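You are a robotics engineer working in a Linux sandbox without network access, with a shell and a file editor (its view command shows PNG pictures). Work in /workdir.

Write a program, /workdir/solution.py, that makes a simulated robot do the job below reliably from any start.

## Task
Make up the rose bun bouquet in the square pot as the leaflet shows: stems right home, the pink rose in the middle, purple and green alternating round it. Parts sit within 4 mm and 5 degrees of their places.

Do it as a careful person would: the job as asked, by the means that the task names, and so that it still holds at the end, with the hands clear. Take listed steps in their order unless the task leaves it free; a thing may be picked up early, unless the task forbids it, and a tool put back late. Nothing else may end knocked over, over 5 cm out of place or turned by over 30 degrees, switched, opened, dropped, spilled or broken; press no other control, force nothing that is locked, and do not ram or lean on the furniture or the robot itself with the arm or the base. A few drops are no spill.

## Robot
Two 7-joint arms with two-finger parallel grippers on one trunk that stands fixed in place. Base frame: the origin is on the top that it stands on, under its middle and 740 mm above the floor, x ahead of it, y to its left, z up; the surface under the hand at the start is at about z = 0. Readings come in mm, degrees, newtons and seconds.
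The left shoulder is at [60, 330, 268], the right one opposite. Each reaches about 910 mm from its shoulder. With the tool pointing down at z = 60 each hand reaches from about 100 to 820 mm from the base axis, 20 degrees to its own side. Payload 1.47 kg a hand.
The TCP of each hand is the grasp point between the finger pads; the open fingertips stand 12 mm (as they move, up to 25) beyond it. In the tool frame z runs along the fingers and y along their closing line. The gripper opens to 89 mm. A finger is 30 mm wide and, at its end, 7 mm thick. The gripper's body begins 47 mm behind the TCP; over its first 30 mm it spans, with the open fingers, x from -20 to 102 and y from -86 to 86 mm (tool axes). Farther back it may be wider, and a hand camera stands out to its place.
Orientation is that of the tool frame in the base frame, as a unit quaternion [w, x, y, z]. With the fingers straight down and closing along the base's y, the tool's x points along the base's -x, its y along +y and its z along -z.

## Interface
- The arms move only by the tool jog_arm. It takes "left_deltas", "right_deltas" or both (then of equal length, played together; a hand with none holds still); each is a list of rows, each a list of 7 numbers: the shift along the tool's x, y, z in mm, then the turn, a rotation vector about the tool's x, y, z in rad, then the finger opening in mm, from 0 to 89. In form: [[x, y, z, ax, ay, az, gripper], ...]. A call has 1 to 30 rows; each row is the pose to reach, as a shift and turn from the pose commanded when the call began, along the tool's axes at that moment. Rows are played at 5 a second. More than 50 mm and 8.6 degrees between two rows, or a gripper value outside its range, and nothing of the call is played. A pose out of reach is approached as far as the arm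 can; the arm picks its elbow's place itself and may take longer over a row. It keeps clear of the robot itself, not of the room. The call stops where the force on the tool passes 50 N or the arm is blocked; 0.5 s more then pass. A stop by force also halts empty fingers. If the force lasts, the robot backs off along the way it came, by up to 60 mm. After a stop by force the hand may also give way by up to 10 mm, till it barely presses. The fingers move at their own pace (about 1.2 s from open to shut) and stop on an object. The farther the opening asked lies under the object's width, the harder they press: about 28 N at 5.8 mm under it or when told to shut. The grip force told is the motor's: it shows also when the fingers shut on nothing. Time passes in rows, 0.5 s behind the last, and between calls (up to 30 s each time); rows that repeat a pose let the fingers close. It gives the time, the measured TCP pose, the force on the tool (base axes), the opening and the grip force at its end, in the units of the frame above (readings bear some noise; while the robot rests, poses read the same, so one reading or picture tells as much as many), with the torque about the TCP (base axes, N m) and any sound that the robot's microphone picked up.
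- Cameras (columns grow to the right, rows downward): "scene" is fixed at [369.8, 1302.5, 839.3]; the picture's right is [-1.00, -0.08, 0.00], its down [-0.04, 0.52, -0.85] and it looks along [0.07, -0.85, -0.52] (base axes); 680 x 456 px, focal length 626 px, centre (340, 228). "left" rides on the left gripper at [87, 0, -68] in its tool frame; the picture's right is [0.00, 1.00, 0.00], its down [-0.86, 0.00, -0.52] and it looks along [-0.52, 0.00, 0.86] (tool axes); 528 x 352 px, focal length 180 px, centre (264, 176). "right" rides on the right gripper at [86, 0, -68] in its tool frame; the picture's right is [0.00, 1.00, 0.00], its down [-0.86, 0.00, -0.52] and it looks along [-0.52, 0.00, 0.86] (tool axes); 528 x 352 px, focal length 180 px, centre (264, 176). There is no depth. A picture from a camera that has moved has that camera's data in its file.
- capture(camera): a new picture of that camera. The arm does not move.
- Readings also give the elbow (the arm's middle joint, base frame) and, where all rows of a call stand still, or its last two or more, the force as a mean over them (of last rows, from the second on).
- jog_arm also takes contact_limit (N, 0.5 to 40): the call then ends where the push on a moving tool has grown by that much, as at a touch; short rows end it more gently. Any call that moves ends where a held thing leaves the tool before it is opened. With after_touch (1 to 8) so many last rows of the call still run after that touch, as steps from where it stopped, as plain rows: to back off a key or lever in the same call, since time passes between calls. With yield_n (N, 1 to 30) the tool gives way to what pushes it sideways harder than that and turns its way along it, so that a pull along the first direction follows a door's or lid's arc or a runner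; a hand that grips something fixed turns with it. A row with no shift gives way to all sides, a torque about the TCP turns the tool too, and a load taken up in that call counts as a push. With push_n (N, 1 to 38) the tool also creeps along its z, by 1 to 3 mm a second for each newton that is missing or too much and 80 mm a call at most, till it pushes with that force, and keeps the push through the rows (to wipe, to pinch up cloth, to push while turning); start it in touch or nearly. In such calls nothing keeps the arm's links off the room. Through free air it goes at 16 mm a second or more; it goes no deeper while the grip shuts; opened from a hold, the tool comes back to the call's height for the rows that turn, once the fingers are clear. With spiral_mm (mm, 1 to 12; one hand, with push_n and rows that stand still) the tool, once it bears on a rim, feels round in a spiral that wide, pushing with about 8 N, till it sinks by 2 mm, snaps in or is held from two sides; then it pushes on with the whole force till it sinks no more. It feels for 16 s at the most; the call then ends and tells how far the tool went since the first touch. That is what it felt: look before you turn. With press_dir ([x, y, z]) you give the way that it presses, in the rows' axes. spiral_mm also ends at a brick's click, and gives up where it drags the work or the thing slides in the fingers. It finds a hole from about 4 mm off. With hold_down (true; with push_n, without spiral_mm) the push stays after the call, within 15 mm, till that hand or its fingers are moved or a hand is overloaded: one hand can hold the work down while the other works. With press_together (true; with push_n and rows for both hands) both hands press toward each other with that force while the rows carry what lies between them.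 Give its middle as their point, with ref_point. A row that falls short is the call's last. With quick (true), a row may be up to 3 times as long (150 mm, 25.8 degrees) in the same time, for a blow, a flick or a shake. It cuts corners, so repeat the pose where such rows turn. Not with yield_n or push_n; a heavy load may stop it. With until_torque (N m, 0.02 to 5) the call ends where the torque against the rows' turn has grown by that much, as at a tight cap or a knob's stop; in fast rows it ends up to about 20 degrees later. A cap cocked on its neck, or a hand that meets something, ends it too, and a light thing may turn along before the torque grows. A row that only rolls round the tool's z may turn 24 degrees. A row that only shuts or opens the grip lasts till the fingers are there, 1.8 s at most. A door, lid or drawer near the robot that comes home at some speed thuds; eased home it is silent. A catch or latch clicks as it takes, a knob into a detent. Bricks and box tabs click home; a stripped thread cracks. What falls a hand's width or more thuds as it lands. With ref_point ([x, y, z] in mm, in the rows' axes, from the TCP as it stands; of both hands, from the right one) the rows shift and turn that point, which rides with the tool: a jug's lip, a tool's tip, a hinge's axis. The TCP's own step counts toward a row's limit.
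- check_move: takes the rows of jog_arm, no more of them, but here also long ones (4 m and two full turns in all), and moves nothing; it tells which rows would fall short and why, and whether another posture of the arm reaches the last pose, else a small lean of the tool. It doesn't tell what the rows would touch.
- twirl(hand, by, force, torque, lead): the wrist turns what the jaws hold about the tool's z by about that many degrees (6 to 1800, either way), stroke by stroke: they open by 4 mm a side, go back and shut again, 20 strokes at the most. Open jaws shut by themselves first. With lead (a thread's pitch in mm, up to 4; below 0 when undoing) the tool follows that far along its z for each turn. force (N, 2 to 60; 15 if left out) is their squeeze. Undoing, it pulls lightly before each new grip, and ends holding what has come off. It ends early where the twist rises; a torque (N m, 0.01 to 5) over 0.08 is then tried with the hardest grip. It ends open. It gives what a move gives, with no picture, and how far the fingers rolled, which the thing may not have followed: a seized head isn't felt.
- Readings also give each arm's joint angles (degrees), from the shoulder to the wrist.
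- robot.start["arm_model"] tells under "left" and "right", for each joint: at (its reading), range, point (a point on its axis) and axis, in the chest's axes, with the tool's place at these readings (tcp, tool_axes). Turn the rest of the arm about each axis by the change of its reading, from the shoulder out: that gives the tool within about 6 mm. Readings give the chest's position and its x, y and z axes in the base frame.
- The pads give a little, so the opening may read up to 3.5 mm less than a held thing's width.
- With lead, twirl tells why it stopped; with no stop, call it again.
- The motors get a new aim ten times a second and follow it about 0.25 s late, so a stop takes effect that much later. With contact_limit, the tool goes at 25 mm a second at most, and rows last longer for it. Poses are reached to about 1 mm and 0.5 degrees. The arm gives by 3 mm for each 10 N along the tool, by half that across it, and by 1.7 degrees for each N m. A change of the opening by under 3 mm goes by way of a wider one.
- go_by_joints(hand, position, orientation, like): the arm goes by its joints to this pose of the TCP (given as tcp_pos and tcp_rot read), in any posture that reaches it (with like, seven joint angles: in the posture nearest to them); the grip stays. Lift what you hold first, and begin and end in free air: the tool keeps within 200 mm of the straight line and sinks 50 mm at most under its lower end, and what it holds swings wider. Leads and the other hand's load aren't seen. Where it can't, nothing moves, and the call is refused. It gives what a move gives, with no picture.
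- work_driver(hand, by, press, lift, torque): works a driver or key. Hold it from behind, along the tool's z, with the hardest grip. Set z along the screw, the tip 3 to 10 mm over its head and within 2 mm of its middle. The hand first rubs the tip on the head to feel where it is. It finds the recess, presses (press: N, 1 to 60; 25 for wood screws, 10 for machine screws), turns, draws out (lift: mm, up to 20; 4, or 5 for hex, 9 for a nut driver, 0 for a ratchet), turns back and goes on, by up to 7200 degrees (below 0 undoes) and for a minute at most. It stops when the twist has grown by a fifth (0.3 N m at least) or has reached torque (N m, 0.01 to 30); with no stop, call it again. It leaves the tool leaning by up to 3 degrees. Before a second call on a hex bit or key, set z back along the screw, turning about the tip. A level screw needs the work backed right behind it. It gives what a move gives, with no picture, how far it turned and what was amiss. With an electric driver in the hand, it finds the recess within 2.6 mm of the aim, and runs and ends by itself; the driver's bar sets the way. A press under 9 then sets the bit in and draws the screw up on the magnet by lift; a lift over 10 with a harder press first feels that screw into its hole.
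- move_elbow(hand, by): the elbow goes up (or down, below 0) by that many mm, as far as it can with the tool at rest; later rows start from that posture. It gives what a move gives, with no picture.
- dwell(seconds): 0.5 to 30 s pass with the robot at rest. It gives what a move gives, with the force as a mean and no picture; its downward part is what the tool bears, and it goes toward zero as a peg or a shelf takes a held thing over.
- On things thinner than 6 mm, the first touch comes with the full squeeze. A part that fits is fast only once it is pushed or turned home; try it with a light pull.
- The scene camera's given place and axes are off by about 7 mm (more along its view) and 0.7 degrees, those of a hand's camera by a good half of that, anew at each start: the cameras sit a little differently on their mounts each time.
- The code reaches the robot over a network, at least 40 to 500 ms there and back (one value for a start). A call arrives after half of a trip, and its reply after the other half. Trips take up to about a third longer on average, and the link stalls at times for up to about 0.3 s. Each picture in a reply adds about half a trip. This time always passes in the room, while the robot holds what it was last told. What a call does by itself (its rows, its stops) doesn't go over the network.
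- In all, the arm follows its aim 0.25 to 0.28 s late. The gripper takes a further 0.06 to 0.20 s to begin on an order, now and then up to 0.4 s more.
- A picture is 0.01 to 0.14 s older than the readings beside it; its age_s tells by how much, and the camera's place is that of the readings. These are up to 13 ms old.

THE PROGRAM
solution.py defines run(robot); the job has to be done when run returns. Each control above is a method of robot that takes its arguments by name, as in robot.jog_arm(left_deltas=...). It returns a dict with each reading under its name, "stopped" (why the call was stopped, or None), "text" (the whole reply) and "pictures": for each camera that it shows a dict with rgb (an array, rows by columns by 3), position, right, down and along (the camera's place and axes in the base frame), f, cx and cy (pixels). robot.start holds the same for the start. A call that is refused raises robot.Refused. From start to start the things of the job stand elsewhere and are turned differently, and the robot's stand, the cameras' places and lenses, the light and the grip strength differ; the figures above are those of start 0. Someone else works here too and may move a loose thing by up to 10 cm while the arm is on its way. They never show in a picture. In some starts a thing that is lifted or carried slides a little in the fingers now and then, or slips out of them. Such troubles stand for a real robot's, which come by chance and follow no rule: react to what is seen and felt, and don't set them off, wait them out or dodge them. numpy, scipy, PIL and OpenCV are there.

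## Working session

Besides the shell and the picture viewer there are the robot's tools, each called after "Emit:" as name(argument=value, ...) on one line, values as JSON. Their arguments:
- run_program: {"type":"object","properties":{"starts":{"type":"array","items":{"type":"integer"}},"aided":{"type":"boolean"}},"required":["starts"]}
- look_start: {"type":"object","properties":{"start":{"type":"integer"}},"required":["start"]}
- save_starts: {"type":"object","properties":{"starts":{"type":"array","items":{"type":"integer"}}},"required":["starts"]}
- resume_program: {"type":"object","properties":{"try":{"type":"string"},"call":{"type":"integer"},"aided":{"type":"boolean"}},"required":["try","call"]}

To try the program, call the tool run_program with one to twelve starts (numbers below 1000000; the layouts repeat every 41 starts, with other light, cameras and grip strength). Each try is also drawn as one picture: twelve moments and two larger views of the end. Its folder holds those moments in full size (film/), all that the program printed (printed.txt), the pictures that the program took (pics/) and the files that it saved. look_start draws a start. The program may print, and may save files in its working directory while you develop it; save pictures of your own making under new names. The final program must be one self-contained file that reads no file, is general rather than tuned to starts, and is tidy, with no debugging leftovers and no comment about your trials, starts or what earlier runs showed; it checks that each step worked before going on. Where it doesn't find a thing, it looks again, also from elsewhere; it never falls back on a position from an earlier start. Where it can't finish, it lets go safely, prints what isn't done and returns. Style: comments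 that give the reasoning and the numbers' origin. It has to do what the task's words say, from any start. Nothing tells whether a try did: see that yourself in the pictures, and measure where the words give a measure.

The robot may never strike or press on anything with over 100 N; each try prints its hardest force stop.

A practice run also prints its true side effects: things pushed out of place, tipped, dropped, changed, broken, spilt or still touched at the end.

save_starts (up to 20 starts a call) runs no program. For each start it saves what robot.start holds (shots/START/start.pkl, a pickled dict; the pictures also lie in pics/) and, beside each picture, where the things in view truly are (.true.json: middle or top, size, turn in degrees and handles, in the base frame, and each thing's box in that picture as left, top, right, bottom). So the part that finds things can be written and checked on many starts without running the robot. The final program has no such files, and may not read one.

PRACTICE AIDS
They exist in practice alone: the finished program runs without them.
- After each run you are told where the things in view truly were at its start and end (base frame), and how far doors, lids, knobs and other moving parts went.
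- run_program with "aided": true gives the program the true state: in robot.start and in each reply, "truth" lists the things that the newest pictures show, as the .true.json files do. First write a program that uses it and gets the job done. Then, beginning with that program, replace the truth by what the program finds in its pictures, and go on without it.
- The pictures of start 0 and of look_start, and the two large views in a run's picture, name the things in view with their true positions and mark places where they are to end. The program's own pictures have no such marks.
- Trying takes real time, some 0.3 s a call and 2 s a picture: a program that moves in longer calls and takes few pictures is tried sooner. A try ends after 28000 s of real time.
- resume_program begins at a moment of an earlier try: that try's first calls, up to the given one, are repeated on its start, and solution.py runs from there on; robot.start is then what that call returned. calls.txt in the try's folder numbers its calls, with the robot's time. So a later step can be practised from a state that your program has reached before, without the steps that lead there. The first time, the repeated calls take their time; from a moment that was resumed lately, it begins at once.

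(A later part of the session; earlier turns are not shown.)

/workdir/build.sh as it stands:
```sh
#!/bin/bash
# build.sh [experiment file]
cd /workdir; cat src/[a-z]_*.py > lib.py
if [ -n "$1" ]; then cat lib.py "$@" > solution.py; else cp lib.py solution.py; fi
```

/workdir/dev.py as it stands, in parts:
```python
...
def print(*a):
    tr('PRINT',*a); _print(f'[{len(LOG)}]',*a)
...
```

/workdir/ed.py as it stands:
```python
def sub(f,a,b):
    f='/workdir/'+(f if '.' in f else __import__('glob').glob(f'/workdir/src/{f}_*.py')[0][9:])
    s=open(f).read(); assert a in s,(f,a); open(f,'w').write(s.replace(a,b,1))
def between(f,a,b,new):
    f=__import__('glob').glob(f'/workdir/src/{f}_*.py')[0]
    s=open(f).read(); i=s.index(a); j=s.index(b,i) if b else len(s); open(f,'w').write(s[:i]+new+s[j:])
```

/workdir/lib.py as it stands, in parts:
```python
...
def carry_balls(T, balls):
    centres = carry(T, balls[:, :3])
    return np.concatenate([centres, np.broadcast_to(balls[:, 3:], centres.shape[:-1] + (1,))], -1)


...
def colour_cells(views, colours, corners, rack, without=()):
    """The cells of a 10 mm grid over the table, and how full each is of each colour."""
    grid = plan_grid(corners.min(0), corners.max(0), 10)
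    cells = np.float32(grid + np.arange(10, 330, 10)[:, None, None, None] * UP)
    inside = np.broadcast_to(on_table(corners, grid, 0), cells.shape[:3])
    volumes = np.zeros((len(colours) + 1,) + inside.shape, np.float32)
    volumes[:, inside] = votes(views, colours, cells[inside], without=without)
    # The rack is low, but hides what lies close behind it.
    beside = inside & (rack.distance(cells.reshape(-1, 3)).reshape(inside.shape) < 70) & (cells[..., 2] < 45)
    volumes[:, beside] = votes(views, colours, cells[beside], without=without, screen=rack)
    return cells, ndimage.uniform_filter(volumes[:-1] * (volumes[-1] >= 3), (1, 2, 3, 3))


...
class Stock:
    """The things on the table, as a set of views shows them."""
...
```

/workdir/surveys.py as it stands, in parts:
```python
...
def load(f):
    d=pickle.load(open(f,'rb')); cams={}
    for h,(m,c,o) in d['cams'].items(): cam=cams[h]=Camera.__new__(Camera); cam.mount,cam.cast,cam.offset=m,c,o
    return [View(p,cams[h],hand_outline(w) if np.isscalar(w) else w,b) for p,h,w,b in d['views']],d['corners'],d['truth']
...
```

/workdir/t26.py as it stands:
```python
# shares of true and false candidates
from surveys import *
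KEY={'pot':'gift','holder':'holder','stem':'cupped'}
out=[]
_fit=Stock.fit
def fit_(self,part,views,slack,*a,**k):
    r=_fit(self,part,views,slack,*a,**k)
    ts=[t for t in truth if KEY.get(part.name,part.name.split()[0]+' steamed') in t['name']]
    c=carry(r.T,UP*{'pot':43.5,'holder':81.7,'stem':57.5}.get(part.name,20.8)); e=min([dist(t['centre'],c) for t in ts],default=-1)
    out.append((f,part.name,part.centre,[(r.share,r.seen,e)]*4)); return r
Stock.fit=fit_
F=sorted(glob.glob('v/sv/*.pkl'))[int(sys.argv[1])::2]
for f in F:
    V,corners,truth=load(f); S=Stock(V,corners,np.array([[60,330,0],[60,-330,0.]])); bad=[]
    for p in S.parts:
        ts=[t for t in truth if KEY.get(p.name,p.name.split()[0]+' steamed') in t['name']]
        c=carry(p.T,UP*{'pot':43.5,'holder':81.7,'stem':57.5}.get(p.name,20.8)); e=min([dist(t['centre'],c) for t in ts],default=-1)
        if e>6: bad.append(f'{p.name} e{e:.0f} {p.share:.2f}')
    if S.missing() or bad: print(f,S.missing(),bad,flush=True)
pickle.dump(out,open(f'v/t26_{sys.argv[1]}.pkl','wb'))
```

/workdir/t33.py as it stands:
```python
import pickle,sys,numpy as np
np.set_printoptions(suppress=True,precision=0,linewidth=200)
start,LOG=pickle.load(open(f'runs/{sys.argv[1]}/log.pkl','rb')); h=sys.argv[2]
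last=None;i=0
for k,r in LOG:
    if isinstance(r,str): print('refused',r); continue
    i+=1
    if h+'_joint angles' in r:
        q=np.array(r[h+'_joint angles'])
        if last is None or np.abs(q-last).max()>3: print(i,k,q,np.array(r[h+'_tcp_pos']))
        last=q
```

```bash
cd /workdir; time python sv.py 024_start59 203 | tail -3;  grep -v '  pic' runs/024_start59/trace.txt | cut -c1-220 | grep '\[2[0-9][0-9]\]\|\[30[0-9]\]' | grep -v REFUSED| head -70
```

```text
[0] Setback: a move of the left arm was refused: it found no way there; nothing moved.
[203]     fit holder 2 S 0.90/244 moved [-0.8  0.  -0.3] 0.2 err [-0.8 -0.2 -0.6] tilt 0.2/0
[203]     fit stem 2 A 0.82/150 moved [ 0.8  0.1 -1. ] 0.3 err [-0.7 -0.1 -0.7] tilt 22.3/22
[203]     fit holder 2 A 0.90/238 moved [-0.3 -0.1 -1. ] 0.6 err [-1.  -0.3 -1.3] tilt 0.6/0
[203]     fit stem 2 A 0.91/57 moved [-0.1  0.3 -2.1] 3.1 err [ 2.  -0.6 -1. ] tilt 25.5/22
[203]     fit stem 2 A 0.96/204 moved [ 0.1  0.2 -1.3] 2.2 err [-0.6  0.9 -1.4] tilt 21.4/22
[203] plan_transfer -> NONE 17.4s
[213]     fit stem 2 A 0.98/208 moved [-1.7 -0.7 -0.9] 1.4 err [-0.7  0.1 -1.2] tilt 77.6/78
[213]     fit stem 2 A 0.98/208 moved [-1.7 -0.7 -0.9] 1.4 err [-0.7  0.1 -1.2] tilt 77.6/78
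[213] PRINT Setback: there is no way to get a stem into its place.
[213] inspect 
[213] plan_transfer -> NONE 16.6s
[217]     fit stem 2 A 0.86/220 moved [0.2 0.6 0.4] 1.2 err [-0.7  0.8 -1.5] tilt 76.7/78
[217]     fit stem 2 A 0.86/220 moved [0.2 0.6 0.4] 1.2 err [-0.7  0.8 -1.5] tilt 76.7/78
[217] PRINT Setback: there is no way to get a stem into its place.
[217] inspect 
[217] plan_transfer -> NONE 14.0s
[221]     fit stem 2 A 0.97/186 moved [ 0.9 -0.   0.8] 1.3 err [ 0.5  0.6 -0. ] tilt 77.7/78
[221]     fit stem 2 A 0.97/186 moved [ 0.9 -0.   0.8] 1.3 err [ 0.5  0.6 -0. ] tilt 77.7/78
[221] PRINT Setback: there is no way to get a stem into its place.
[258] survey -> 14 views, walls 2, missing [] hol*[375. 229. 141.] pot*[375. 229.  50.] ste*[402. 279. 154.] ste*[324. 257. 154.] ste*[425. 201. 154.] ste[-25. 194.  24.] gre[516. 576.  27.] gre[587. 523.  27.] pur[416. 
[258] inspect 
[264]     fit holder 2 S 0.87/382 moved [-0.5  0.  -0.4] 0.0 err [ 0.1  0.  -0.7] tilt 0.0/0
[264]     fit holder 2 A 0.93/383 moved [-0.3 -0.3 -1.3] 0.1 err [-0.1 -0.2 -1.6] tilt 0.0/0
[264]     fit stem 2 A 1.00/77 moved [-0.2  0.5 -1.5] 2.4 err [-1.6 -0.  -0.7] tilt 24.4/22
[264]     fit stem 2 A 0.99/184 moved [-1.3  0.6 -2.4] 2.1 err [-0.9  0.5 -2.3] tilt 21.8/22
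[264]     fit stem 2 A 0.91/206 moved [ 1.  -0.3 -2.7] 2.8 err [ 0.2 -0.8 -2.5] tilt 22.2/22
[268]     fit holder 2 S 0.89/436 moved [ 0.2 -0.9 -0.3] 0.2 err [ 0.3 -0.8 -0.6] tilt 0.1/0
[268]     fit stem 2 A 0.98/161 moved [ 0.4  0.3 -0.9] 0.5 err [ 0.8 -0.2 -0.8] tilt 22.1/22
[268]     fit holder 2 A 0.87/435 moved [ 0.   0.  -0.4] 0.5 err [ 0.4 -0.8 -0.7] tilt 0.5/0
[268]     fit stem 2 A 0.94/100 moved [-0.4  0.9 -1.7] 1.6 err [ 0.8 -0.4 -1.4] tilt 22.7/22
[268]     fit stem 2 A 0.84/167 moved [ 0.8  0.6 -1.7] 0.6 err [ 0.7 -0.1 -1.6] tilt 22.0/22
[268] plan_transfer -> stem [-25.1 194.   23.6] cost 12.6 right -78/53 open 71 relay [ 393.7 -100.7    2.8] 3.5s
[280]     fit stem 2 A 0.93/243 moved [-0.4 -0.3  0.6] 0.5 err [0.8 0.2 0.2] tilt 77.8/78
[280]     fit stem 2 A 0.93/243 moved [-0.4 -0.3  0.6] 0.5 err [0.8 0.2 0.2] tilt 77.8/78
[280] plan_transfer -> stem [-25.4 193.7  24.2] cost 17.1 right 91/53 open 71 relay [470.9 -27.4   2.8] 4.4s
[280] pick 
[285]     fit stem 1 S 0.95/218 moved [-0.3 -0.   0. ] 0.1 err [0.5 0.2 0.2] tilt 77.8/78
[286]    jog_arm right [-34.8, 184.1, 43.6] F [0.9, 0.0, 0.3] w 70.8 0.1 
[287]     fit stem 1 S 0.85/331 moved [ 0.2 -0.2  0.1] 0.1 err [ 1.  -0.1  0.3] tilt 77.9/78
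[290]     fit stem 1 H 0.91/285 moved [-0.8  0.3 -0.1] 3.8 err [ 0.9 -0.9  1.7] tilt 81.1/78
[290] lay_down 
[295]     fit stem 1 H 0.96/282 moved [ 0.7  1.1 -0.3] 0.7 err [1.1 0.6 2.1] tilt 78.0/74
[296]    jog_arm right [537.3, 55.7, 45.1] F [-0.2, -0.1, -0.3] w 53.9 27.6 ['stopped in row 26 (right hand): touch']
[298] inspect 
[298] plan_transfer -> stem [527.7  52.1  24.1] cost 4.9 left 35/53 open 71 direct 1.1s
[305]     fit stem 2 A 0.98/354 moved [-2.4 -0.7 -0.6] 2.6 err [ 0.2 -0.4 -0.8] tilt 77.4/78
[305]     fit stem 2 A 0.98/354 moved [-2.4 -0.7 -0.6] 2.6 err [ 0.2 -0.4 -0.8] tilt 77.4/78
[305] plan_transfer -> stem [525.3  51.4  23.5] cost 7.0 left 35/53 open 71 direct 1.0s
[305] pick 
[309]     fit stem 1 S 0.99/146 moved [-0.3 -0.6  0. ] 0.1 err [-0.1 -0.9 -0.7] tilt 77.4/78
real	1m8.376s
user	1m22.799s
sys	0m4.164s
```

```bash
cd /workdir; cat > t36.py <<'E'
from surveys import *
import matplotlib; matplotlib.use('Agg')
E
cat > t36.py <<'E'
from surveys import *
ims=[]
for f in sys.argv[1:]:
    V,corners,truth=load(f); S=Stock(V,corners,np.array([[60,330,0],[60,-330,0.]]))
    im=np.full((700,700,3),255,np.uint8)
    def px(p): return (int(350+ (300-p[1])*0.7), int(350+(100-p[0])*0.7))
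    for s in S.fixtures[3:]:
        for c in sorted(s.centres,key=lambda c:c[2]): cv2.circle(im,px(c),int(26*.7),(0,int(60+c[2]*.6),0),-1)
        print(len(s.centres),s.low,s.high)
    for p in S.parts:
        for b in carry_balls(p.T,p.balls): cv2.circle(im,px(b),int(b[3]*.7),(255,0,0),1)
    cv2.circle(im,px((60,330)),36,(0,0,255),2); cv2.circle(im,px((0,0)),38,(0,0,255),2)
    cv2.polylines(im,[np.array([px(c) for c in corners])],True,(0,0,0))
    for v in V: cv2.circle(im,px(v.eye),3,(255,0,255),-1)
    print([(t['name'],t['centre'],t.get('size')) for t in truth if 'basil' in t['name'] or 'twine' in t['name']])
    ims.append(im)
cv2.imwrite('v/a.png',np.hstack(ims))
E
python t36.py v/sv/024_start59_46.pkl v/sv/024_start59_258.pkl
```

```text
1189 [-496.  -36.  -16.] [ 16. 176. 356.]
95 [544. 784. -16.] [636. 956. 216.]
[('pot of basil', [-268.0, 83.0, 125.0], [160.0, 160.0, 250.0])]
758 [-456.    4.  -16.] [-64. 176. 276.]
278 [484. 684. -16.] [ 656. 1056.  236.]
[('pot of basil', [-268.0, 83.0, 125.0], [160.0, 160.0, 250.0])]
```

View /workdir/v/a.png

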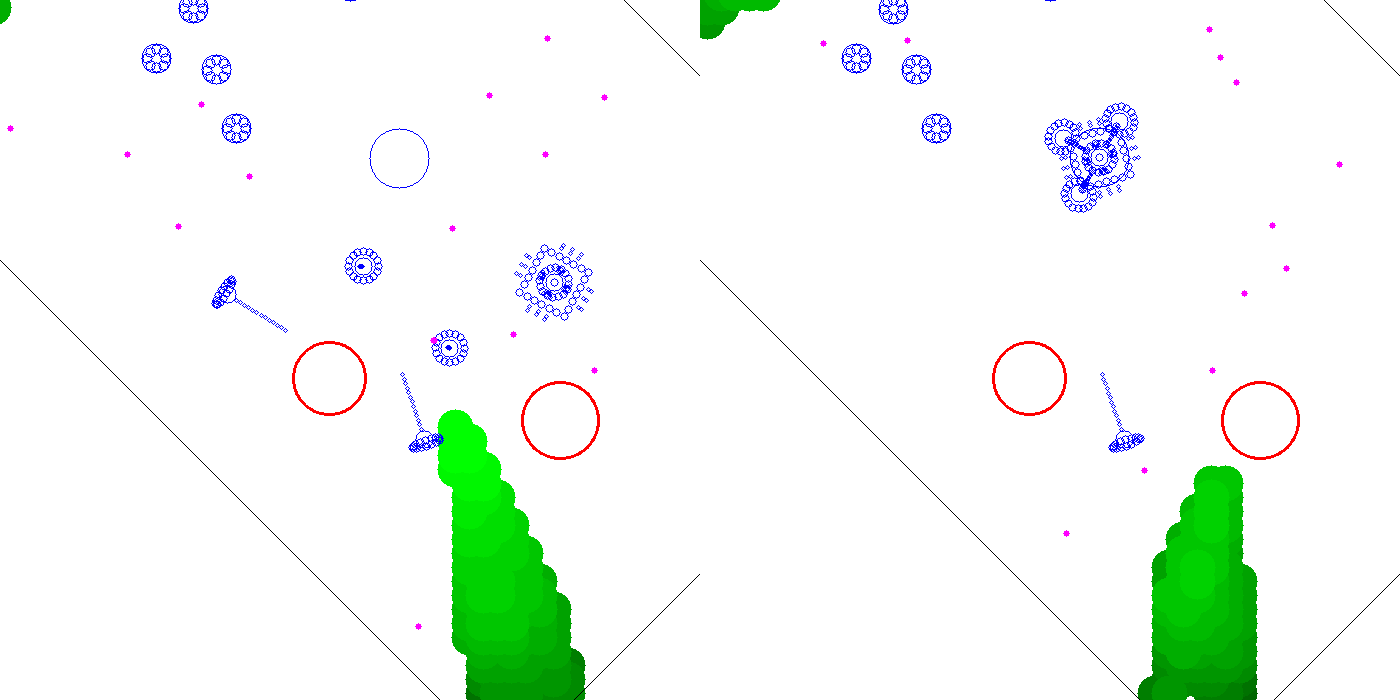

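```bash
cd /workdir; python - <<'E'
import glob,json,pickle,collections
C=collections.Counter()
for f in glob.glob('v/sv/*.pkl'):
    for t in pickle.load(open(f,'rb'))['truth']:
        if not any(k in t['name'] for k in('rose','stem','gift','leaflet','board')): C[t['name'],tuple(t['size'])]+=1
print(C)
E
python t33.py 024_start59 left | sed -n '1,400p' | awk '$1>220 && $1<262'; grep -n "330\|300" lib.py
```

```text
Counter({('ball of twine', (73.0, 73.0, 70.0)): 49, ('pot of basil', (160.0, 160.0, 250.0)): 32})
222 jog_arm [ 47. -26.  -5. 115.  14. 123. 116.] [166. 158. 400.]
226 go_by_joints [ 34.   1. -11.  93.   0.  86. -30.] [504. 144. 364.]
230 go_by_joints [ -18.   16.  -13.   76.    4.   86. -126.] [554. 594. 360.]
238 go_by_joints [-29.  18.  23.  77.  -8.  75. -14.] [654. 444. 358.]
240 go_by_joints [ -4.  17.  -3.  77.   1.  77. -32.] [654. 394. 357.]
242 go_by_joints [30.  3. 15. 84. -1. 93. 73.] [404.  -6. 406.]
244 go_by_joints [-12.   1. -22.  90.   0.  89. -13.] [454. 594. 386.]
246 go_by_joints [30. 10. 12. 80. -2. 90. 86.] [454.  -6. 380.]
261 go_by_joints [ 24. -11. -12. 118.   3. 103.  51.] [342. 258. 291.]
444:    [(0, -82, 268, 56), (0, -85, 330, 50), (0, -72, 392, 54), (0, -8, 405, 58)],
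523:            # 300 mm of shift weigh as much as a radian of turn.
524:            e = np.c_[(T[live, :3, 3] - now[:, :3, 3]) / 300,
533:            Jt = np.concatenate([np.cross(axes, now[:, None, :3, 3] - points) / 300, axes], 2)
779:    x = np.concatenate([np.r_[c.mount[:3, 3], 300 * turn_of(c.mount[:3, :3])] for c in cameras])
783:            camera.mount = pose(m[:3], turn(m[3:] / 300))
927:        for batch in batches(len(flat), 30000):
953:        beyond = np.linspace(a, b, 60)[3:-3, None] + np.arange(40, 300, 20)[:, None] * out
960:            beside += list((np.abs(floor @ unit(b - a)) < dist(a, b) / 2 + 200) & (floor @ out < 1300))
1065:    cells = np.float32(grid + np.arange(10, 330, 10)[:, None, None, None] * UP)
1121:        for batch in batches(len(k), 3000):
1688:        # Till they are found, things may stand anywhere; the tallest, a plant, is 300 mm high.
1689:        things = self.stock.solids(*but) if self.stock else [Blanket(300, self.feet)]
1756:            T, q = self.high_postures(hand, self.rng.choice(cells, 300))
1779:            return (330 - clearance(balls[:, 8:], lanes, 330)) / 30
1782:        spots = hand.arm.foot + heading(self.rng.uniform(0, 2 * np.pi, n)) * self.rng.uniform(300, 480, (n, 1))
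1802:        far = self.rng.uniform(170, 330, n)
```

```bash
cd /workdir; cat > e_.py <<'E'
from ed import *
sub('f','''    """The cells of a 10 mm grid over the table, and how full each is of each colour."""
''','''    """The cells of a 10 mm grid over the table, up to the plant's height, and how full each is of each colour."""
''')
sub('f','np.arange(10, 330, 10)','np.arange(10, 270, 10)')
sub('j','the tallest, a plant, is 300 mm high.','the tallest, a plant, is 250 mm high.')
E
python e_.py; ./build.sh dev.py; awk 'length>120' lib.py; export OMP_NUM_THREADS=1 OPENBLAS_NUM_THREADS=1; time (python t26.py 0 & python t26.py 1; wait)
```

```text
v/sv/015_start0_764.pkl [] ['pink rose e9 0.88']
v/sv/015_start0_862.pkl [] ['pink rose e9 0.94']
v/sv/019_start25_519.pkl [] ['purple rose e11 0.97']
v/sv/019_start25_471.pkl [] ['purple rose e9 0.97']
v/sv/019_start25_815.pkl [] ['purple rose e8 0.80']
v/sv/019_start25_687.pkl [] ['purple rose e9 0.69']
v/sv/019_start25_982.pkl [] ['purple rose e8 0.81']
v/sv/019_start25_901.pkl [] ['purple rose e9 0.70']
real	8m27.142s
user	16m17.248s
sys	0m3.203s
```

Emit:
run_program(starts=[61,62,64,65,69,70,44,84,87,93], aided=true)

```text
start 61: the program ran to its end; ended at 678 s after 416 calls; force stops 0; side effects: none; picture: runs/025_start61/film.png
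truly, at the start (base frame, mm): square gift pot middle [326.0, 204.0, 44.0], turned 141.0 degrees; stem holder middle [572.0, 418.0, 82.0], turned -2.0 degrees; pink steamed rose middle [278.0, -46.0, 29.0], turned -118.0 degrees; cupped stem middle [791.0, 396.0, 15.0], turned 91.0 degrees; purple steamed rose middle [237.0, 28.0, 29.0], turned 110.0 degrees; cupped stem middle [759.0, 79.0, 15.0], turned -45.0 degrees; green steamed rose middle [91.0, 79.0, 21.0], turned 47.0 degrees; cupped stem middle [674.0, 139.0, 15.0], turned 133.0 degrees; purple steamed rose middle [354.0, -2.0, 29.0], turned 22.0 degrees; cupped stem middle [528.0, 35.0, 15.0], turned 102.0 degrees; green steamed rose middle [407.0, -127.0, 21.0], turned -135.0 degrees; leaflet middle [469.0, -298.0, 133.0], turned -136.0 degrees; bun board middle [278.0, -46.0, 4.0], turned -118.0 degrees; stem rack middle [649.0, 228.0, 20.0], turned -135.0 degrees
truly, at the end (base frame, mm): square gift pot middle [326.0, 204.0, 44.0], turned 141.0 degrees; stem holder middle [326.0, 205.0, 128.0], turned -39.0 degrees; pink steamed rose middle [328.0, 205.0, 217.0], turned -107.0 degrees; cupped stem middle [368.0, 209.0, 114.0], turned -74.0 degrees; purple steamed rose middle [333.0, 137.0, 173.0], turned 87.0 degrees; cupped stem middle [323.0, 247.0, 114.0], turned -61.0 degrees; green steamed rose middle [394.0, 211.0, 173.0], turned 152.0 degrees; cupped stem middle [331.0, 163.0, 114.0], turned -139.0 degrees; purple steamed rose middle [321.0, 273.0, 173.0], turned 43.0 degrees; cupped stem middle [284.0, 201.0, 114.0], turned -180.0 degrees; green steamed rose middle [258.0, 198.0, 173.0], turned -137.0 degrees
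[416] The bouquet is made up.
cpu 77

start 62: the program ran to its end; ended at 636 s after 394 calls; force stops 0; side effects: none; picture: runs/025_start62/film.png
truly, at the start (base frame, mm): square gift pot middle [457.0, 187.0, 44.0], turned -130.0 degrees; stem holder middle [623.0, 421.0, 82.0], turned 20.0 degrees; pink steamed rose middle [354.0, -57.0, 29.0], turned -138.0 degrees; cupped stem middle [827.0, 278.0, 15.0], turned -58.0 degrees; purple steamed rose middle [378.0, 28.0, 29.0], turned -138.0 degrees; cupped stem middle [729.0, 137.0, 15.0], turned -51.0 degrees; green steamed rose middle [151.0, 106.0, 21.0], turned -142.0 degrees; cupped stem middle [618.0, 197.0, 66.0], turned -135.0 degrees; purple steamed rose middle [441.0, -42.0, 29.0], turned 2.0 degrees; cupped stem middle [561.0, 70.0, 15.0], turned -109.0 degrees; green steamed rose middle [329.0, -142.0, 29.0], turned 72.0 degrees; stem rack middle [649.0, 228.0, 20.0], turned -135.0 degrees; leaflet middle [539.0, -217.0, 133.0], turned -134.0 degrees; bun board middle [354.0, -57.0, 4.0], turned -138.0 degrees
truly, at the end (base frame, mm): square gift pot middle [457.0, 187.0, 44.0], turned -130.0 degrees; stem holder middle [457.0, 188.0, 128.0], turned -130.0 degrees; pink steamed rose middle [456.0, 190.0, 217.0], turned -119.0 degrees; cupped stem middle [461.0, 146.0, 114.0], turned 96.0 degrees; purple steamed rose middle [525.0, 194.0, 173.0], turned -110.0 degrees; cupped stem middle [499.0, 192.0, 114.0], turned -24.0 degrees; green steamed rose middle [464.0, 121.0, 173.0], turned -156.0 degrees; cupped stem middle [415.0, 184.0, 114.0], turned -167.0 degrees; purple steamed rose middle [389.0, 182.0, 173.0], turned 36.0 degrees; cupped stem middle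 [453.0, 230.0, 114.0], turned -76.0 degrees; green steamed rose middle [451.0, 257.0, 173.0], turned 127.0 degrees; leaflet middle [539.0, -217.0, 133.0], turned -134.0 degrees
[394] The bouquet is made up.
cpu 88

start 64: the program ran to its end; ended at 864 s after 509 calls; force stops 0; side effects: none; picture: runs/025_start64/film.png
truly, at the start (base frame, mm): square gift pot middle [368.0, 180.0, 44.0], turned -148.0 degrees; stem holder middle [553.0, 370.0, 82.0], turned 37.0 degrees; pink steamed rose middle [273.0, -52.0, 29.0], turned -141.0 degrees; cupped stem middle [838.0, 120.0, 15.0], turned -33.0 degrees; purple steamed rose middle [301.0, 32.0, 29.0], turned -141.0 degrees; cupped stem middle [672.0, 269.0, 66.0], turned -133.0 degrees; green steamed rose middle [123.0, 44.0, 21.0], turned 49.0 degrees; cupped stem middle [639.0, 40.0, 15.0], turned -40.0 degrees; purple steamed rose middle [360.0, -41.0, 29.0], turned -1.0 degrees; cupped stem middle [498.0, 23.0, 15.0], turned -105.0 degrees; green steamed rose middle [244.0, -136.0, 29.0], turned 69.0 degrees; leaflet middle [399.0, -297.0, 133.0], turned -133.0 degrees; bun board middle [273.0, -52.0, 4.0], turned -141.0 degrees; stem rack middle [643.0, 237.0, 20.0], turned -133.0 degrees
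truly, at the end (base frame, mm): square gift pot middle [369.0, 180.0, 44.0], turned -148.0 degrees; stem holder middle [370.0, 180.0, 128.0], turned 32.0 degrees; pink steamed rose middle [370.0, 179.0, 217.0], turned -109.0 degrees; cupped stem middle [360.0, 138.0, 114.0], turned 83.0 degrees; purple steamed rose middle [354.0, 112.0, 173.0], turned -99.0 degrees; cupped stem middle [411.0, 170.0, 114.0], turned 143.0 degrees; green steamed rose middle [303.0, 196.0, 173.0], turned 45.0 degrees; cupped stem middle [379.0, 221.0, 114.0], turned -67.0 degrees; purple steamed rose middle [385.0, 246.0, 173.0], turned 59.0 degrees; cupped stem middle [329.0, 190.0, 114.0], turned 159.0 degrees; green steamed rose middle [436.0, 164.0, 173.0], turned 109.0 degrees; leaflet middle [399.0, -297.0, 133.0], turned -133.0 degrees; ball of twine middle [225.0, -508.0, 35.0], turned -135.0 degrees; bun board middle [273.0, -52.0, 4.0], turned -141.0 degrees
[270] Setback: the stem is not in its place.
[509] The bouquet is made up.
cpu 93

start 65: the program ran to its end; ended at 680 s after 408 calls; force stops 0; side effects: none; picture: runs/025_start65/film.png
truly, at the start (base frame, mm): square gift pot middle [409.0, 149.0, 44.0], turned -154.0 degrees; stem holder middle [435.0, 395.0, 82.0], turned 124.0 degrees; pink steamed rose middle [248.0, -70.0, 29.0], turned -161.0 degrees; cupped stem middle [768.0, 338.0, 66.0], turned -130.0 degrees; purple steamed rose middle [304.0, -1.0, 29.0], turned -161.0 degrees; cupped stem middle [714.0, 274.0, 66.0], turned -130.0 degrees; green steamed rose middle [162.0, -51.0, 29.0], turned -91.0 degrees; cupped stem middle [659.0, 206.0, 66.0], turned -130.0 degrees; purple steamed rose middle [335.0, -90.0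, 29.0], turned -21.0 degrees; cupped stem middle [634.0, 99.0, 15.0], turned 119.0 degrees; green steamed rose middle [193.0, -139.0, 29.0], turned 49.0 degrees; leaflet middle [513.0, -243.0, 133.0], turned -133.0 degrees; bun board middle [248.0, -70.0, 4.0], turned -161.0 degrees; ball of twine middle [225.0, -508.0, 35.0], turned -135.0 degrees
truly, at the end (base frame, mm): square gift pot middle [409.0, 149.0, 44.0], turned -154.0 degrees; stem holder middle [409.0, 150.0, 128.0], turned 116.0 degrees; pink steamed rose middle [409.0, 150.0, 217.0], turned -124.0 degrees; cupped stem middle [449.0, 136.0, 114.0], turned 12.0 degrees; purple steamed rose middle [431.0, 215.0, 173.0], turned -133.0 degrees; cupped stem middle [423.0, 189.0, 114.0], turned 166.0 degrees; green steamed rose middle [345.0, 172.0, 173.0], turned -63.0 degrees; cupped stem middle [369.0, 163.0, 114.0], turned -159.0 degrees; purple steamed rose middle [388.0, 84.0, 173.0], turned -32.0 degrees; cupped stem middle [396.0, 110.0, 114.0], turned -163.0 degrees; green steamed rose middle [474.0, 127.0, 173.0], turned 93.0 degrees; leaflet middle [513.0, -243.0, 133.0], turned -133.0 degrees; stem rack middle [687.0, 240.0, 20.0], turned -130.0 degrees
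[408] The bouquet is made up.
cpu 78

start 69: the program ran to its end; ended at 624 s after 378 calls; force stops 0; side effects: none; picture: runs/025_start69/film.png
truly, at the start (base frame, mm): square gift pot middle [427.0, 99.0, 44.0], turned -177.0 degrees; stem holder middle [351.0, 361.0, 82.0], turned 44.0 degrees; pink steamed rose middle [264.0, -75.0, 29.0], turned -115.0 degrees; cupped stem middle [755.0, 406.0, 15.0], turned 180.0 degrees; purple steamed rose middle [252.0, 13.0, 29.0], turned -115.0 degrees; cupped stem middle [688.0, 144.0, 66.0], turned -144.0 degrees; green steamed rose middle [190.0, -123.0, 29.0], turned -45.0 degrees; cupped stem middle [618.0, 92.0, 66.0], turned -144.0 degrees; purple steamed rose middle [362.0, -39.0, 29.0], turned 36.0 degrees; cupped stem middle [550.0, 44.0, 66.0], turned -144.0 degrees; green steamed rose middle [275.0, -163.0, 29.0], turned 95.0 degrees; leaflet middle [444.0, -267.0, 133.0], turned -137.0 degrees; bun board middle [264.0, -75.0, 4.0], turned -115.0 degrees; ball of twine middle [225.0, -508.0, 35.0], turned -135.0 degrees; stem rack middle [653.0, 118.0, 20.0], turned -144.0 degrees
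truly, at the end (base frame, mm): square gift pot middle [427.0, 98.0, 44.0], turned -177.0 degrees; stem holder middle [428.0, 99.0, 128.0], turned -178.0 degrees; pink steamed rose middle [427.0, 98.0, 217.0], turned -122.0 degrees; cupped stem middle [456.0, 130.0, 114.0], turned -8.0 degrees; purple steamed rose middle [382.0, 48.0, 173.0], turned -88.0 degrees; cupped stem middle [459.0, 70.0, 114.0], turned -138.0 degrees; green steamed rose middle [478.0, 52.0, 173.0], turned 24.0 degrees; cupped stem middle [397.0, 127.0, 114.0], turned -118.0 degrees; purple steamed rose middle [474.0, 148.0, 173.0], turned 116.0 degrees; cupped stem middle [400.0, 67.0, 114.0], turned -7.0 degrees; green steamed rose middle [377.0, 145.0, 173.0], turned 142.0 degrees
[378] The bouquet is made up.
cpu 72

start 70: the program ran to its end; ended at 614 s after 373 calls; force stops 0; side effects: none; picture: runs/025_start70/film.png
truly, at the start (base frame, mm): square gift pot middle [405.0, 250.0, 44.0], turned -56.0 degrees; stem holder middle [479.0, 466.0, 82.0], turned -62.0 degrees; pink steamed rose middle [333.0, -11.0, 29.0], turned -145.0 degrees; cupped stem middle [847.0, 363.0, 15.0], turned -178.0 degrees; purple steamed rose middle [325.0, 81.0, 29.0], turned -39.0 degrees; cupped stem middle [765.0, 267.0, 35.0], turned 43.0 degrees; green steamed rose middle [245.0, -16.0, 29.0], turned -75.0 degrees; cupped stem middle [666.0, 186.0, 66.0], turned -117.0 degrees; purple steamed rose middle [422.0, -6.0, 29.0], turned -5.0 degrees; cupped stem middle [628.0, 113.0, 66.0], turned -117.0 degrees; green steamed rose middle [299.0, -93.0, 29.0], turned 65.0 degrees; leaflet middle [508.0, -186.0, 133.0], turned -136.0 degrees; bun board middle [333.0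, -11.0, 4.0], turned -145.0 degrees; stem rack middle [686.0, 225.0, 20.0], turned -117.0 degrees
truly, at the end (base frame, mm): square gift pot middle [405.0, 250.0, 44.0], turned -56.0 degrees; stem holder middle [405.0, 250.0, 128.0], turned -56.0 degrees; pink steamed rose middle [404.0, 250.0, 217.0], turned -111.0 degrees; cupped stem middle [413.0, 292.0, 114.0], turned 31.0 degrees; purple steamed rose middle [418.0, 318.0, 173.0], turned 24.0 degrees; cupped stem middle [396.0, 209.0, 114.0], turned -87.0 degrees; green steamed rose middle [472.0, 238.0, 173.0], turned -34.0 degrees; cupped stem middle [446.0, 242.0, 114.0], turned -39.0 degrees; purple steamed rose middle [392.0, 183.0, 173.0], turned -19.0 degrees; cupped stem middle [363.0, 259.0, 114.0], turned 43.0 degrees; green steamed rose middle [337.0, 265.0, 173.0], turned 32.0 degrees; leaflet middle [508.0, -186.0, 133.0], turned -136.0 degrees; bun board middle [333.0, -11.0, 4.0], turned -145.0 degrees
[373] The bouquet is made up.
cpu 69

start 44: the program ran to its end; ended at 941 s after 462 calls; force stops 0; side effects: none; picture: runs/025_start44/film.png
truly, at the start (base frame, mm): square gift pot middle [213.0, 239.0, 44.0], turned -127.0 degrees; stem holder middle [213.0, 478.0, 82.0], turned 10.0 degrees; pink steamed rose middle [397.0, 110.0, 29.0], turned -85.0 degrees; cupped stem middle [600.0, 607.0, 15.0], turned 110.0 degrees; purple steamed rose middle [330.0, 186.0, 29.0], turned -18.0 degrees; cupped stem middle [610.0, 391.0, 15.0], turned 54.0 degrees; green steamed rose middle [90.0, 0.0, 21.0], turned 108.0 degrees; cupped stem middle [435.0, 401.0, 66.0], turned -91.0 degrees; purple steamed rose middle [445.0, 199.0, 29.0], turned -78.0 degrees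; cupped stem middle [432.0, 318.0, 66.0], turned -91.0 degrees; green steamed rose middle [450.0, 40.0, 29.0], turned 125.0 degrees; leaflet middle [641.0, -4.0, 133.0], turned -98.0 degrees; stem rack middle [436.0, 444.0, 20.0], turned -91.0 degrees; bun board middle [397.0, 110.0, 4.0], turned -85.0 degrees
truly, at the end (base frame, mm): square gift pot middle [208.0, 282.0, 44.0], turned -126.0 degrees; stem holder middle [208.0, 283.0, 128.0], turned -36.0 degrees; pink steamed rose middle [397.0, 110.0, 29.0], turned -85.0 degrees; cupped stem middle [600.0, 607.0, 15.0], turned 110.0 degrees; purple steamed rose middle [330.0, 186.0, 29.0], turned -18.0 degrees; cupped stem middle [250.0, 290.0, 114.0], turned -39.0 degrees; green steamed rose middle [90.0, 0.0, 21.0], turned 108.0 degrees; cupped stem middle [214.0, 242.0, 114.0], turned 150.0 degrees; purple steamed rose middle [445.0, 199.0, 29.0], turned -78.0 degrees; cupped stem middle [202.0, 325.0, 114.0], turned 59.0 degrees; green steamed rose middle [450.0, 40.0, 29.0], turned 125.0 degrees; pot of basil middle [648.0, 830.0, 125.0], turned -90.0 degrees; stem rack middle [436.0, 444.0, 20.0], turned -91.0 degrees
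[69] Setback: the pot has shifted.
[91] Setback: the pot is not where it was.
[263] Setback: there is no way to get a stem into its place.
[267] Setback: there is no way to get a stem into its place.
[271] Setback: there is no way to get a stem into its place.
[328] Setback: there is no way to get a stem into its place.
[332] Setback: there is no way to get a stem into its place.
[336] Setback: there is no way to get a stem into its place.
[386] Setback: there is no way to get a stem into its place.
[392] Setback: there is no way to get a stem into its place.
[396] Setback: there is no way to get a stem into its place.
[450] Setback: there is no way to get a stem into its place.
[454] Setback: there is no way to get a stem into its place.
[458] Setback: there is no way to get a stem into its place.
[462] Not done: 1 x stem, 2 x green rose, 2 x purple rose, 1 x pink rose.
cpu 101

start 84: the program ran to its end; ended at 808 s after 496 calls; force stops 0; side effects: none; picture: runs/025_start84/film.png
truly, at the start (base frame, mm): square gift pot middle [364.0, -281.0, 44.0], turned 107.0 degrees; stem holder middle [152.0, -127.0, 82.0], turned 156.0 degrees; pink steamed rose middle [576.0, -399.0, 29.0], turned -56.0 degrees; cupped stem middle [92.0, 144.0, 58.0], turned 179.0 degrees; purple steamed rose middle [449.0, -382.0, 26.0], turned 87.0 degrees; cupped stem middle [372.0, 113.0, 15.0], turned -77.0 degrees; green steamed rose middle [542.0, -516.0, 26.0], turned -100.0 degrees; cupped stem middle [494.0, 28.0, 15.0], turned 63.0 degrees; purple steamed rose middle [573.0, -310.0, 29.0], turned 84.0 degrees; cupped stem middle [460.0, -165.0, 15.0], turned 154.0 degrees; green steamed rose middle [657.0, -434.0, 29.0], turned 154.0 degrees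; bun board middle [576.0, -399.0, 4.0], turned -56.0 degrees; stem rack middle [253.0, 25.0, 20.0], turned -39.0 degrees
truly, at the end (base frame, mm): square gift pot middle [364.0, -281.0, 44.0], turned 107.0 degrees; stem holder middle [364.0, -281.0, 128.0], turned -164.0 degrees; pink steamed rose middle [365.0, -283.0, 217.0], turned -30.0 degrees; cupped stem middle [327.0, -261.0, 114.0], turned -47.0 degrees; purple steamed rose middle [425.0, -314.0, 173.0], turned 75.0 degrees; cupped stem middle [401.0, -301.0, 114.0], turned 129.0 degrees; green steamed rose middle [398.0, -221.0, 173.0], turned -56.0 degrees; cupped stem middle [385.0, -244.0, 114.0], turned 23.0 degrees; purple steamed rose middle [304.0, -248.0, 173.0], turned 125.0 degrees; cupped stem middle [344.0, -318.0, 114.0], turned 178.0 degrees; green steamed rose middle [330.0, -340.0, 173.0], turned -87.0 degrees
[133] Setback: the stem is not where it was.
[496] The bouquet is made up.
cpu 102

start 87: the program ran to its end; ended at 627 s after 386 calls; force stops 0; side effects: none; picture: runs/025_start87/film.png
truly, at the start (base frame, mm): square gift pot middle [418.0, -30.0, 44.0], turned -74.0 degrees; stem holder middle [214.0, -104.0, 82.0], turned -17.0 degrees; pink steamed rose middle [634.0, 79.0, 29.0], turned 9.0 degrees; cupped stem middle [58.0, 229.0, 15.0], turned -57.0 degrees; purple steamed rose middle [573.0, -71.0, 21.0], turned -102.0 degrees; cupped stem middle [220.0, 278.0, 15.0], turned 98.0 degrees; green steamed rose middle [750.0, -123.0, 21.0], turned 105.0 degrees; cupped stem middle [328.0, 137.0, 66.0], turned -2.0 degrees; purple steamed rose middle [553.0, 113.0, 29.0], turned 149.0 degrees; cupped stem middle [448.0, 230.0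, 15.0], turned -84.0 degrees; green steamed rose middle [701.0, 137.0, 29.0], turned -141.0 degrees; stem rack middle [284.0, 139.0, 20.0], turned -2.0 degrees; bun board middle [634.0, 79.0, 4.0], turned 9.0 degrees; leaflet middle [727.0, 341.0, 133.0], turned -1.0 degrees
truly, at the end (base frame, mm): square gift pot middle [418.0, -30.0, 44.0], turned -74.0 degrees; stem holder middle [418.0, -30.0, 128.0], turned -73.0 degrees; pink steamed rose middle [418.0, -31.0, 217.0], turned -74.0 degrees; cupped stem middle [455.0, -50.0, 114.0], turned -118.0 degrees; purple steamed rose middle [385.0, -91.0, 173.0], turned -152.0 degrees; cupped stem middle [438.0, 7.0, 114.0], turned 26.0 degrees; green steamed rose middle [479.0, -63.0, 173.0], turned 102.0 degrees; cupped stem middle [398.0, -68.0, 114.0], turned -69.0 degrees; purple steamed rose middle [450.0, 30.0, 173.0], turned 132.0 degrees; cupped stem middle [381.0, -11.0, 114.0], turned 104.0 degrees; green steamed rose middle [358.0, 1.0, 173.0], turned -131.0 degrees; bun board middle [634.0, 79.0, 4.0], turned 9.0 degrees; stem rack middle [284.0, 139.0, 20.0], turned -2.0 degrees
[386] The bouquet is made up.
cpu 84

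start 93: the program ran to its end; ended at 852 s after 495 calls; force stops 0; side effects: none; picture: runs/025_start93/film.png
truly, at the start (base frame, mm): square gift pot middle [399.0, 11.0, 44.0], turned 66.0 degrees; stem holder middle [205.0, -81.0, 82.0], turned -7.0 degrees; pink steamed rose middle [672.0, 111.0, 29.0], turned -5.0 degrees; cupped stem middle [105.0, 201.0, 35.0], turned -3.0 degrees; purple steamed rose middle [628.0, -93.0, 21.0], turned 59.0 degrees; cupped stem middle [257.0, 281.0, 15.0], turned -76.0 degrees; green steamed rose middle [769.0, -124.0, 21.0], turned -121.0 degrees; cupped stem middle [328.0, 185.0, 58.0], turned 160.0 degrees; purple steamed rose middle [589.0, 137.0, 29.0], turned -123.0 degrees; cupped stem middle [473.0, 152.0, 15.0], turned -145.0 degrees; green steamed rose middle [747.0, 134.0, 29.0], turned 27.0 degrees; stem rack middle [230.0, 148.0, 20.0], turned 0.0 degrees; leaflet middle [685.0, 377.0, 133.0], turned -2.0 degrees; bun board middle [672.0, 111.0, 4.0], turned -5.0 degrees
truly, at the end (base frame, mm): square gift pot middle [399.0, 11.0, 44.0], turned 66.0 degrees; stem holder middle [398.0, 12.0, 128.0], turned -114.0 degrees; pink steamed rose middle [397.0, 12.0, 217.0], turned -29.0 degrees; cupped stem middle [437.0, 26.0, 114.0], turned -70.0 degrees; purple steamed rose middle [373.0, 76.0, 173.0], turned 113.0 degrees; cupped stem middle [413.0, -28.0, 114.0], turned -129.0 degrees; green steamed rose middle [334.0, -13.0, 173.0], turned -1.0 degrees; cupped stem middle [359.0, -4.0, 114.0], turned -65.0 degrees; purple steamed rose middle [422.0, -52.0, 173.0], turned -162.0 degrees; cupped stem middle [383.0, 51.0, 114.0], turned -68.0 degrees; green steamed rose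 middle [462.0, 36.0, 173.0], turned 47.0 degrees; stem rack middle [230.0, 148.0, 20.0], turned 0.0 degrees
[396] Setback: the pink rose has shifted.
[408] Setback: the pink rose is not where it was.
[495] The bouquet is made up.
cpu 116
```

```bash
cd /workdir; grep -v '  pic' runs/025_start44/trace.txt | cut -c1-220 | grep -v 'fit holder 4' | head -70
```

```text
[57]     fit holder 3 S 0.08/415 moved [-5.7  2.4  0. ] 1.5 err [419.6 368.4  -0.3] tilt 0.0/0
[57] survey -> 18 views, walls 2, missing [] hol[213. 478.  95.] pot[212. 240.  50.] ste[435. 400. 107.] ste[432. 319. 107.] ste[638. 623.  25.] ste[642. 366.  24.] gre[449.  40.  25.] gre[88.  0. 18.] pur[446. 200.  26.
[57] inspect 
[57] slide_pot 
[62]     fit pot 2 S 0.88/488 moved [ 0.2 -0.9  0. ] 0.1 err [-0.4 -0.1 -0.4] tilt 0.1/0
[62]     fit pot 2 S 0.88/488 moved [ 0.2 -0.9  0. ] 0.1 err [-0.4 -0.1 -0.4] tilt 0.1/0
[65]     fit pot 1 S 0.63/186 moved [-0.2 -0.2  0.1] 0.1 err [-0.6 -0.3 -0.4] tilt 0.1/0
[66]    jog_arm left [253.1, 209.2, 93.9] F [0.2, 0.0, -1.0] w 25.4 0.0 
[67]     fit pot 1 S 0.42/254 moved [-0.1 -0.2  0.1] 1.6 err [-0.5 -0.3 -0.4] tilt 0.0/0
[69] PRINT Setback: the pot has shifted.
[69] inspect 
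[69] slide_pot 
[73]     fit pot 2 S 0.92/419 moved [-0.1  0.4 -0.1] 0.2 err [-0.4  0.3 -0.6] tilt 0.1/0
[73]     fit pot 2 S 0.92/419 moved [-0.1  0.4 -0.1] 0.2 err [-0.4  0.3 -0.6] tilt 0.1/0
[76]     fit pot 1 S 0.88/185 moved [0.6 0.1 0.2] 0.1 err [ 0.1  0.4 -0.3] tilt 0.1/0
[77]    jog_arm left [252.8, 209.1, 94.6] F [-0.2, 0.3, 0.2] w 25.0 0.0 
[78]     fit pot 1 S 0.68/249 moved [ 0.2 -0.1  0.3] 0.4 err [-0.3  0.2 -0.2] tilt 0.2/0
[80]    jog_arm left [278.7, 183.5, 94.6] F [-3.9, 4.4, 1.0] w 5.3 27.0 
[82] plan_transfer -> holder [212.8 478.3  95. ] cost 6.7 left 20/53 open 71 direct 1.1s
[87]     fit pot 2 S 0.42/485 moved [-0.  -0.3 -0.2] 0.3 err [ 30.7 -68.8  -0.2] tilt 0.4/0
[91]     fit pot 4 S 0.24/865 moved [-0.  -0.4 -0.2] 0.3 err [ 30.7 -68.8  -0.2] tilt 0.3/0
[91] PRINT Setback: the pot is not where it was.
[123] survey -> 14 views, walls 2, missing [] hol[213. 478.  95.] pot[208. 283.  50.] ste[435. 400. 107.] ste[431. 319. 107.] ste[639. 623.  24.] ste[642. 366.  24.] gre[87.  0. 18.] gre[449.  41.  24.] pur[330. 188.  27
[123] inspect 
[123] slide_pot 
[123] plan_transfer -> holder [212.8 478.2  94.9] cost 10.3 left 20/53 open 71 direct 1.0s
[129]     fit pot 2 S 0.76/462 moved [ 0.4 -0.4 -0.2] 0.3 err [ 0.4  0.6 -0.6] tilt 0.2/0
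[129]     fit pot 2 S 0.76/462 moved [ 0.4 -0.4 -0.2] 0.3 err [ 0.4  0.6 -0.6] tilt 0.2/0
[134]     fit holder 2 S 0.91/795 moved [ 0.3 -0.1  0.2] 0.1 err [ 0.1  0.2 -0.2] tilt 0.1/0
[134]     fit holder 2 S 0.91/795 moved [ 0.3 -0.1  0.2] 0.1 err [ 0.1  0.2 -0.2] tilt 0.1/0
[134] plan_transfer -> holder [213.1 478.2  95. ] cost 12.3 left 20/53 open 71 direct 2.5s
[134] pick 
[137]     fit holder 1 S 0.93/298 moved [-0.  -0.1 -0. ] 0.2 err [ 0.1  0.1 -0.3] tilt 0.2/0
[138]    jog_arm left [215.7, 479.9, 166.9] F [0.6, 0.1, 0.3] w 71.1 0.0 
[139]     fit holder 1 S 0.89/483 moved [ 0.  -0.3  0.2] 0.2 err [ 0.1 -0.1 -0.1] tilt 0.2/0
[142]     fit holder 1 H 0.94/484 moved [-0.1 -0.3  0.7] 0.1 err [0.1 0.4 0.3] tilt 0.2/0
[142] fit 
[144]     fit holder 1 H 0.92/498 moved [ 0.8 -0.3 -0. ] 0.8 err [0.6 0.7 0.3] tilt 0.7/1
[144]     fit pot 1 S 0.95/84 moved [0.6 0.5 0. ] 0.1 err [ 1.   1.  -0.5] tilt 0.0/0
[144] insert 
[146]    jog_arm left [212.4, 282.8, 264.4] F [-0.5, -0.1, -0.8] w 53.0 27.5 
[147]     fit holder 1 H 0.89/496 moved [-0.3  0.1 -0.1] 0.4 err [ 0.4 -0.   0.4] tilt 0.4/0
[147]     fit pot 1 S 0.92/96 moved [ 0.3 -0.1  0. ] 0.1 err [ 0.7  0.4 -0.5] tilt 0.0/0
[149]    jog_arm left [211.7, 282.1, 212.9] F [-0.6, 0.2, 0.6] w 53.0 28.5 ['stopped in row 18 (left hand): touch']
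[151] inspect 
[155]     fit holder 2 S 0.93/474 moved [-0.1  0.5  0.2] 0.3 err [ 0.3  0.1 -0.1] tilt 0.1/0
[155]     fit holder 2 A 0.93/475 moved [0.1 0.  0.3] 0.2 err [0.4 0.2 0. ] tilt 0.2/0
[155] plan_transfer -> stem [431.2 319.2 107.2] cost 4.9 left 35/53 open 71 direct 3.3s
[160]     fit stem 2 A 0.92/227 moved [ 0.2 -0.4  0.9] 1.0 err [ 0.5  0.  -0.4] tilt 1.8/2
[160]     fit stem 2 A 0.92/227 moved [ 0.2 -0.4  0.9] 1.0 err [ 0.5  0.  -0.4] tilt 1.8/2
[160]     fit stem 2 S 0.94/187 moved [-0.1  0.2  0.2] 3.6 err [-0.1  0.1 -1.4] tilt 1.7/1
[160] plan_transfer -> stem [431.4 318.8 108.1] cost 6.9 left 35/53 open 71 direct 0.6s
[160] pick 
[163]     fit stem 1 S 0.93/99 moved [-0.3 -0.3 -0. ] 0.3 err [ 0.2 -0.3 -0.4] tilt 1.8/2
[164]    jog_arm left [431.9, 313.1, 125.9] F [-0.2, 0.8, 1.2] w 70.8 0.1 
[165]     fit stem 1 S 0.92/143 moved [-0.5 -0.6 -0.1] 1.7 err [ 0.1 -0.5 -0.4] tilt 1.9/2
[168]     fit stem 1 H 0.94/200 moved [-0.3 -0.  -0.1] 0.3 err [-0.6 -0.3  0.2] tilt 1.8/2
[168] fit 
[171]     fit stem 1 H 0.95/214 moved [ 1.   1.8 -0.6] 1.7 err [ 1.1  0.7 -0.3] tilt 23.2/23
[171]     fit holder 1 S 0.97/176 moved [-0.   0.8 -0. ] 0.1 err [ 0.3  0.9 -0.3] tilt 0.1/0
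[171] insert 
[173]    jog_arm left [198.5, 365.1, 209.4] F [-0.6, -0.4, 0.4] w 52.9 27.4 
[174]     fit stem 1 H 0.94/156 moved [ 0.2  0.4 -0.1] 0.2 err [ 1.   1.8 -0.4] tilt 22.2/23
[174]     fit holder 1 S 0.76/282 moved [0.4 0.7 0. ] 0.3 err [ 0.8  0.8 -0.3] tilt 0.0/0
[176]    jog_arm left [200.5, 349.6, 168.9] F [-0.7, -0.1, 1.3] w 52.9 28.4 ['stopped in row 15 (left hand): touch']
[177]    jog_arm left [201.5, 350.5, 168.4] F [-0.4, 2.3, 11.7] w 52.9 28.0 
[179] inspect 
[183]     fit holder 2 S 0.96/403 moved [ 0.6 -0.4 -0.1] 0.1 err [-0.1  0.7 -0.4] tilt 0.1/0
[183]     fit stem 2 A 1.00/86 moved [ 1.   0.5 -1.1] 1.0 err [ 1.5  0.1 -0.9] tilt 22.4/22
[183]     fit holder 2 A 0.97/404 moved [-0.  -0.  -0.1] 0.2 err [-0.1  0.7 -0.4] tilt 0.2/0
```

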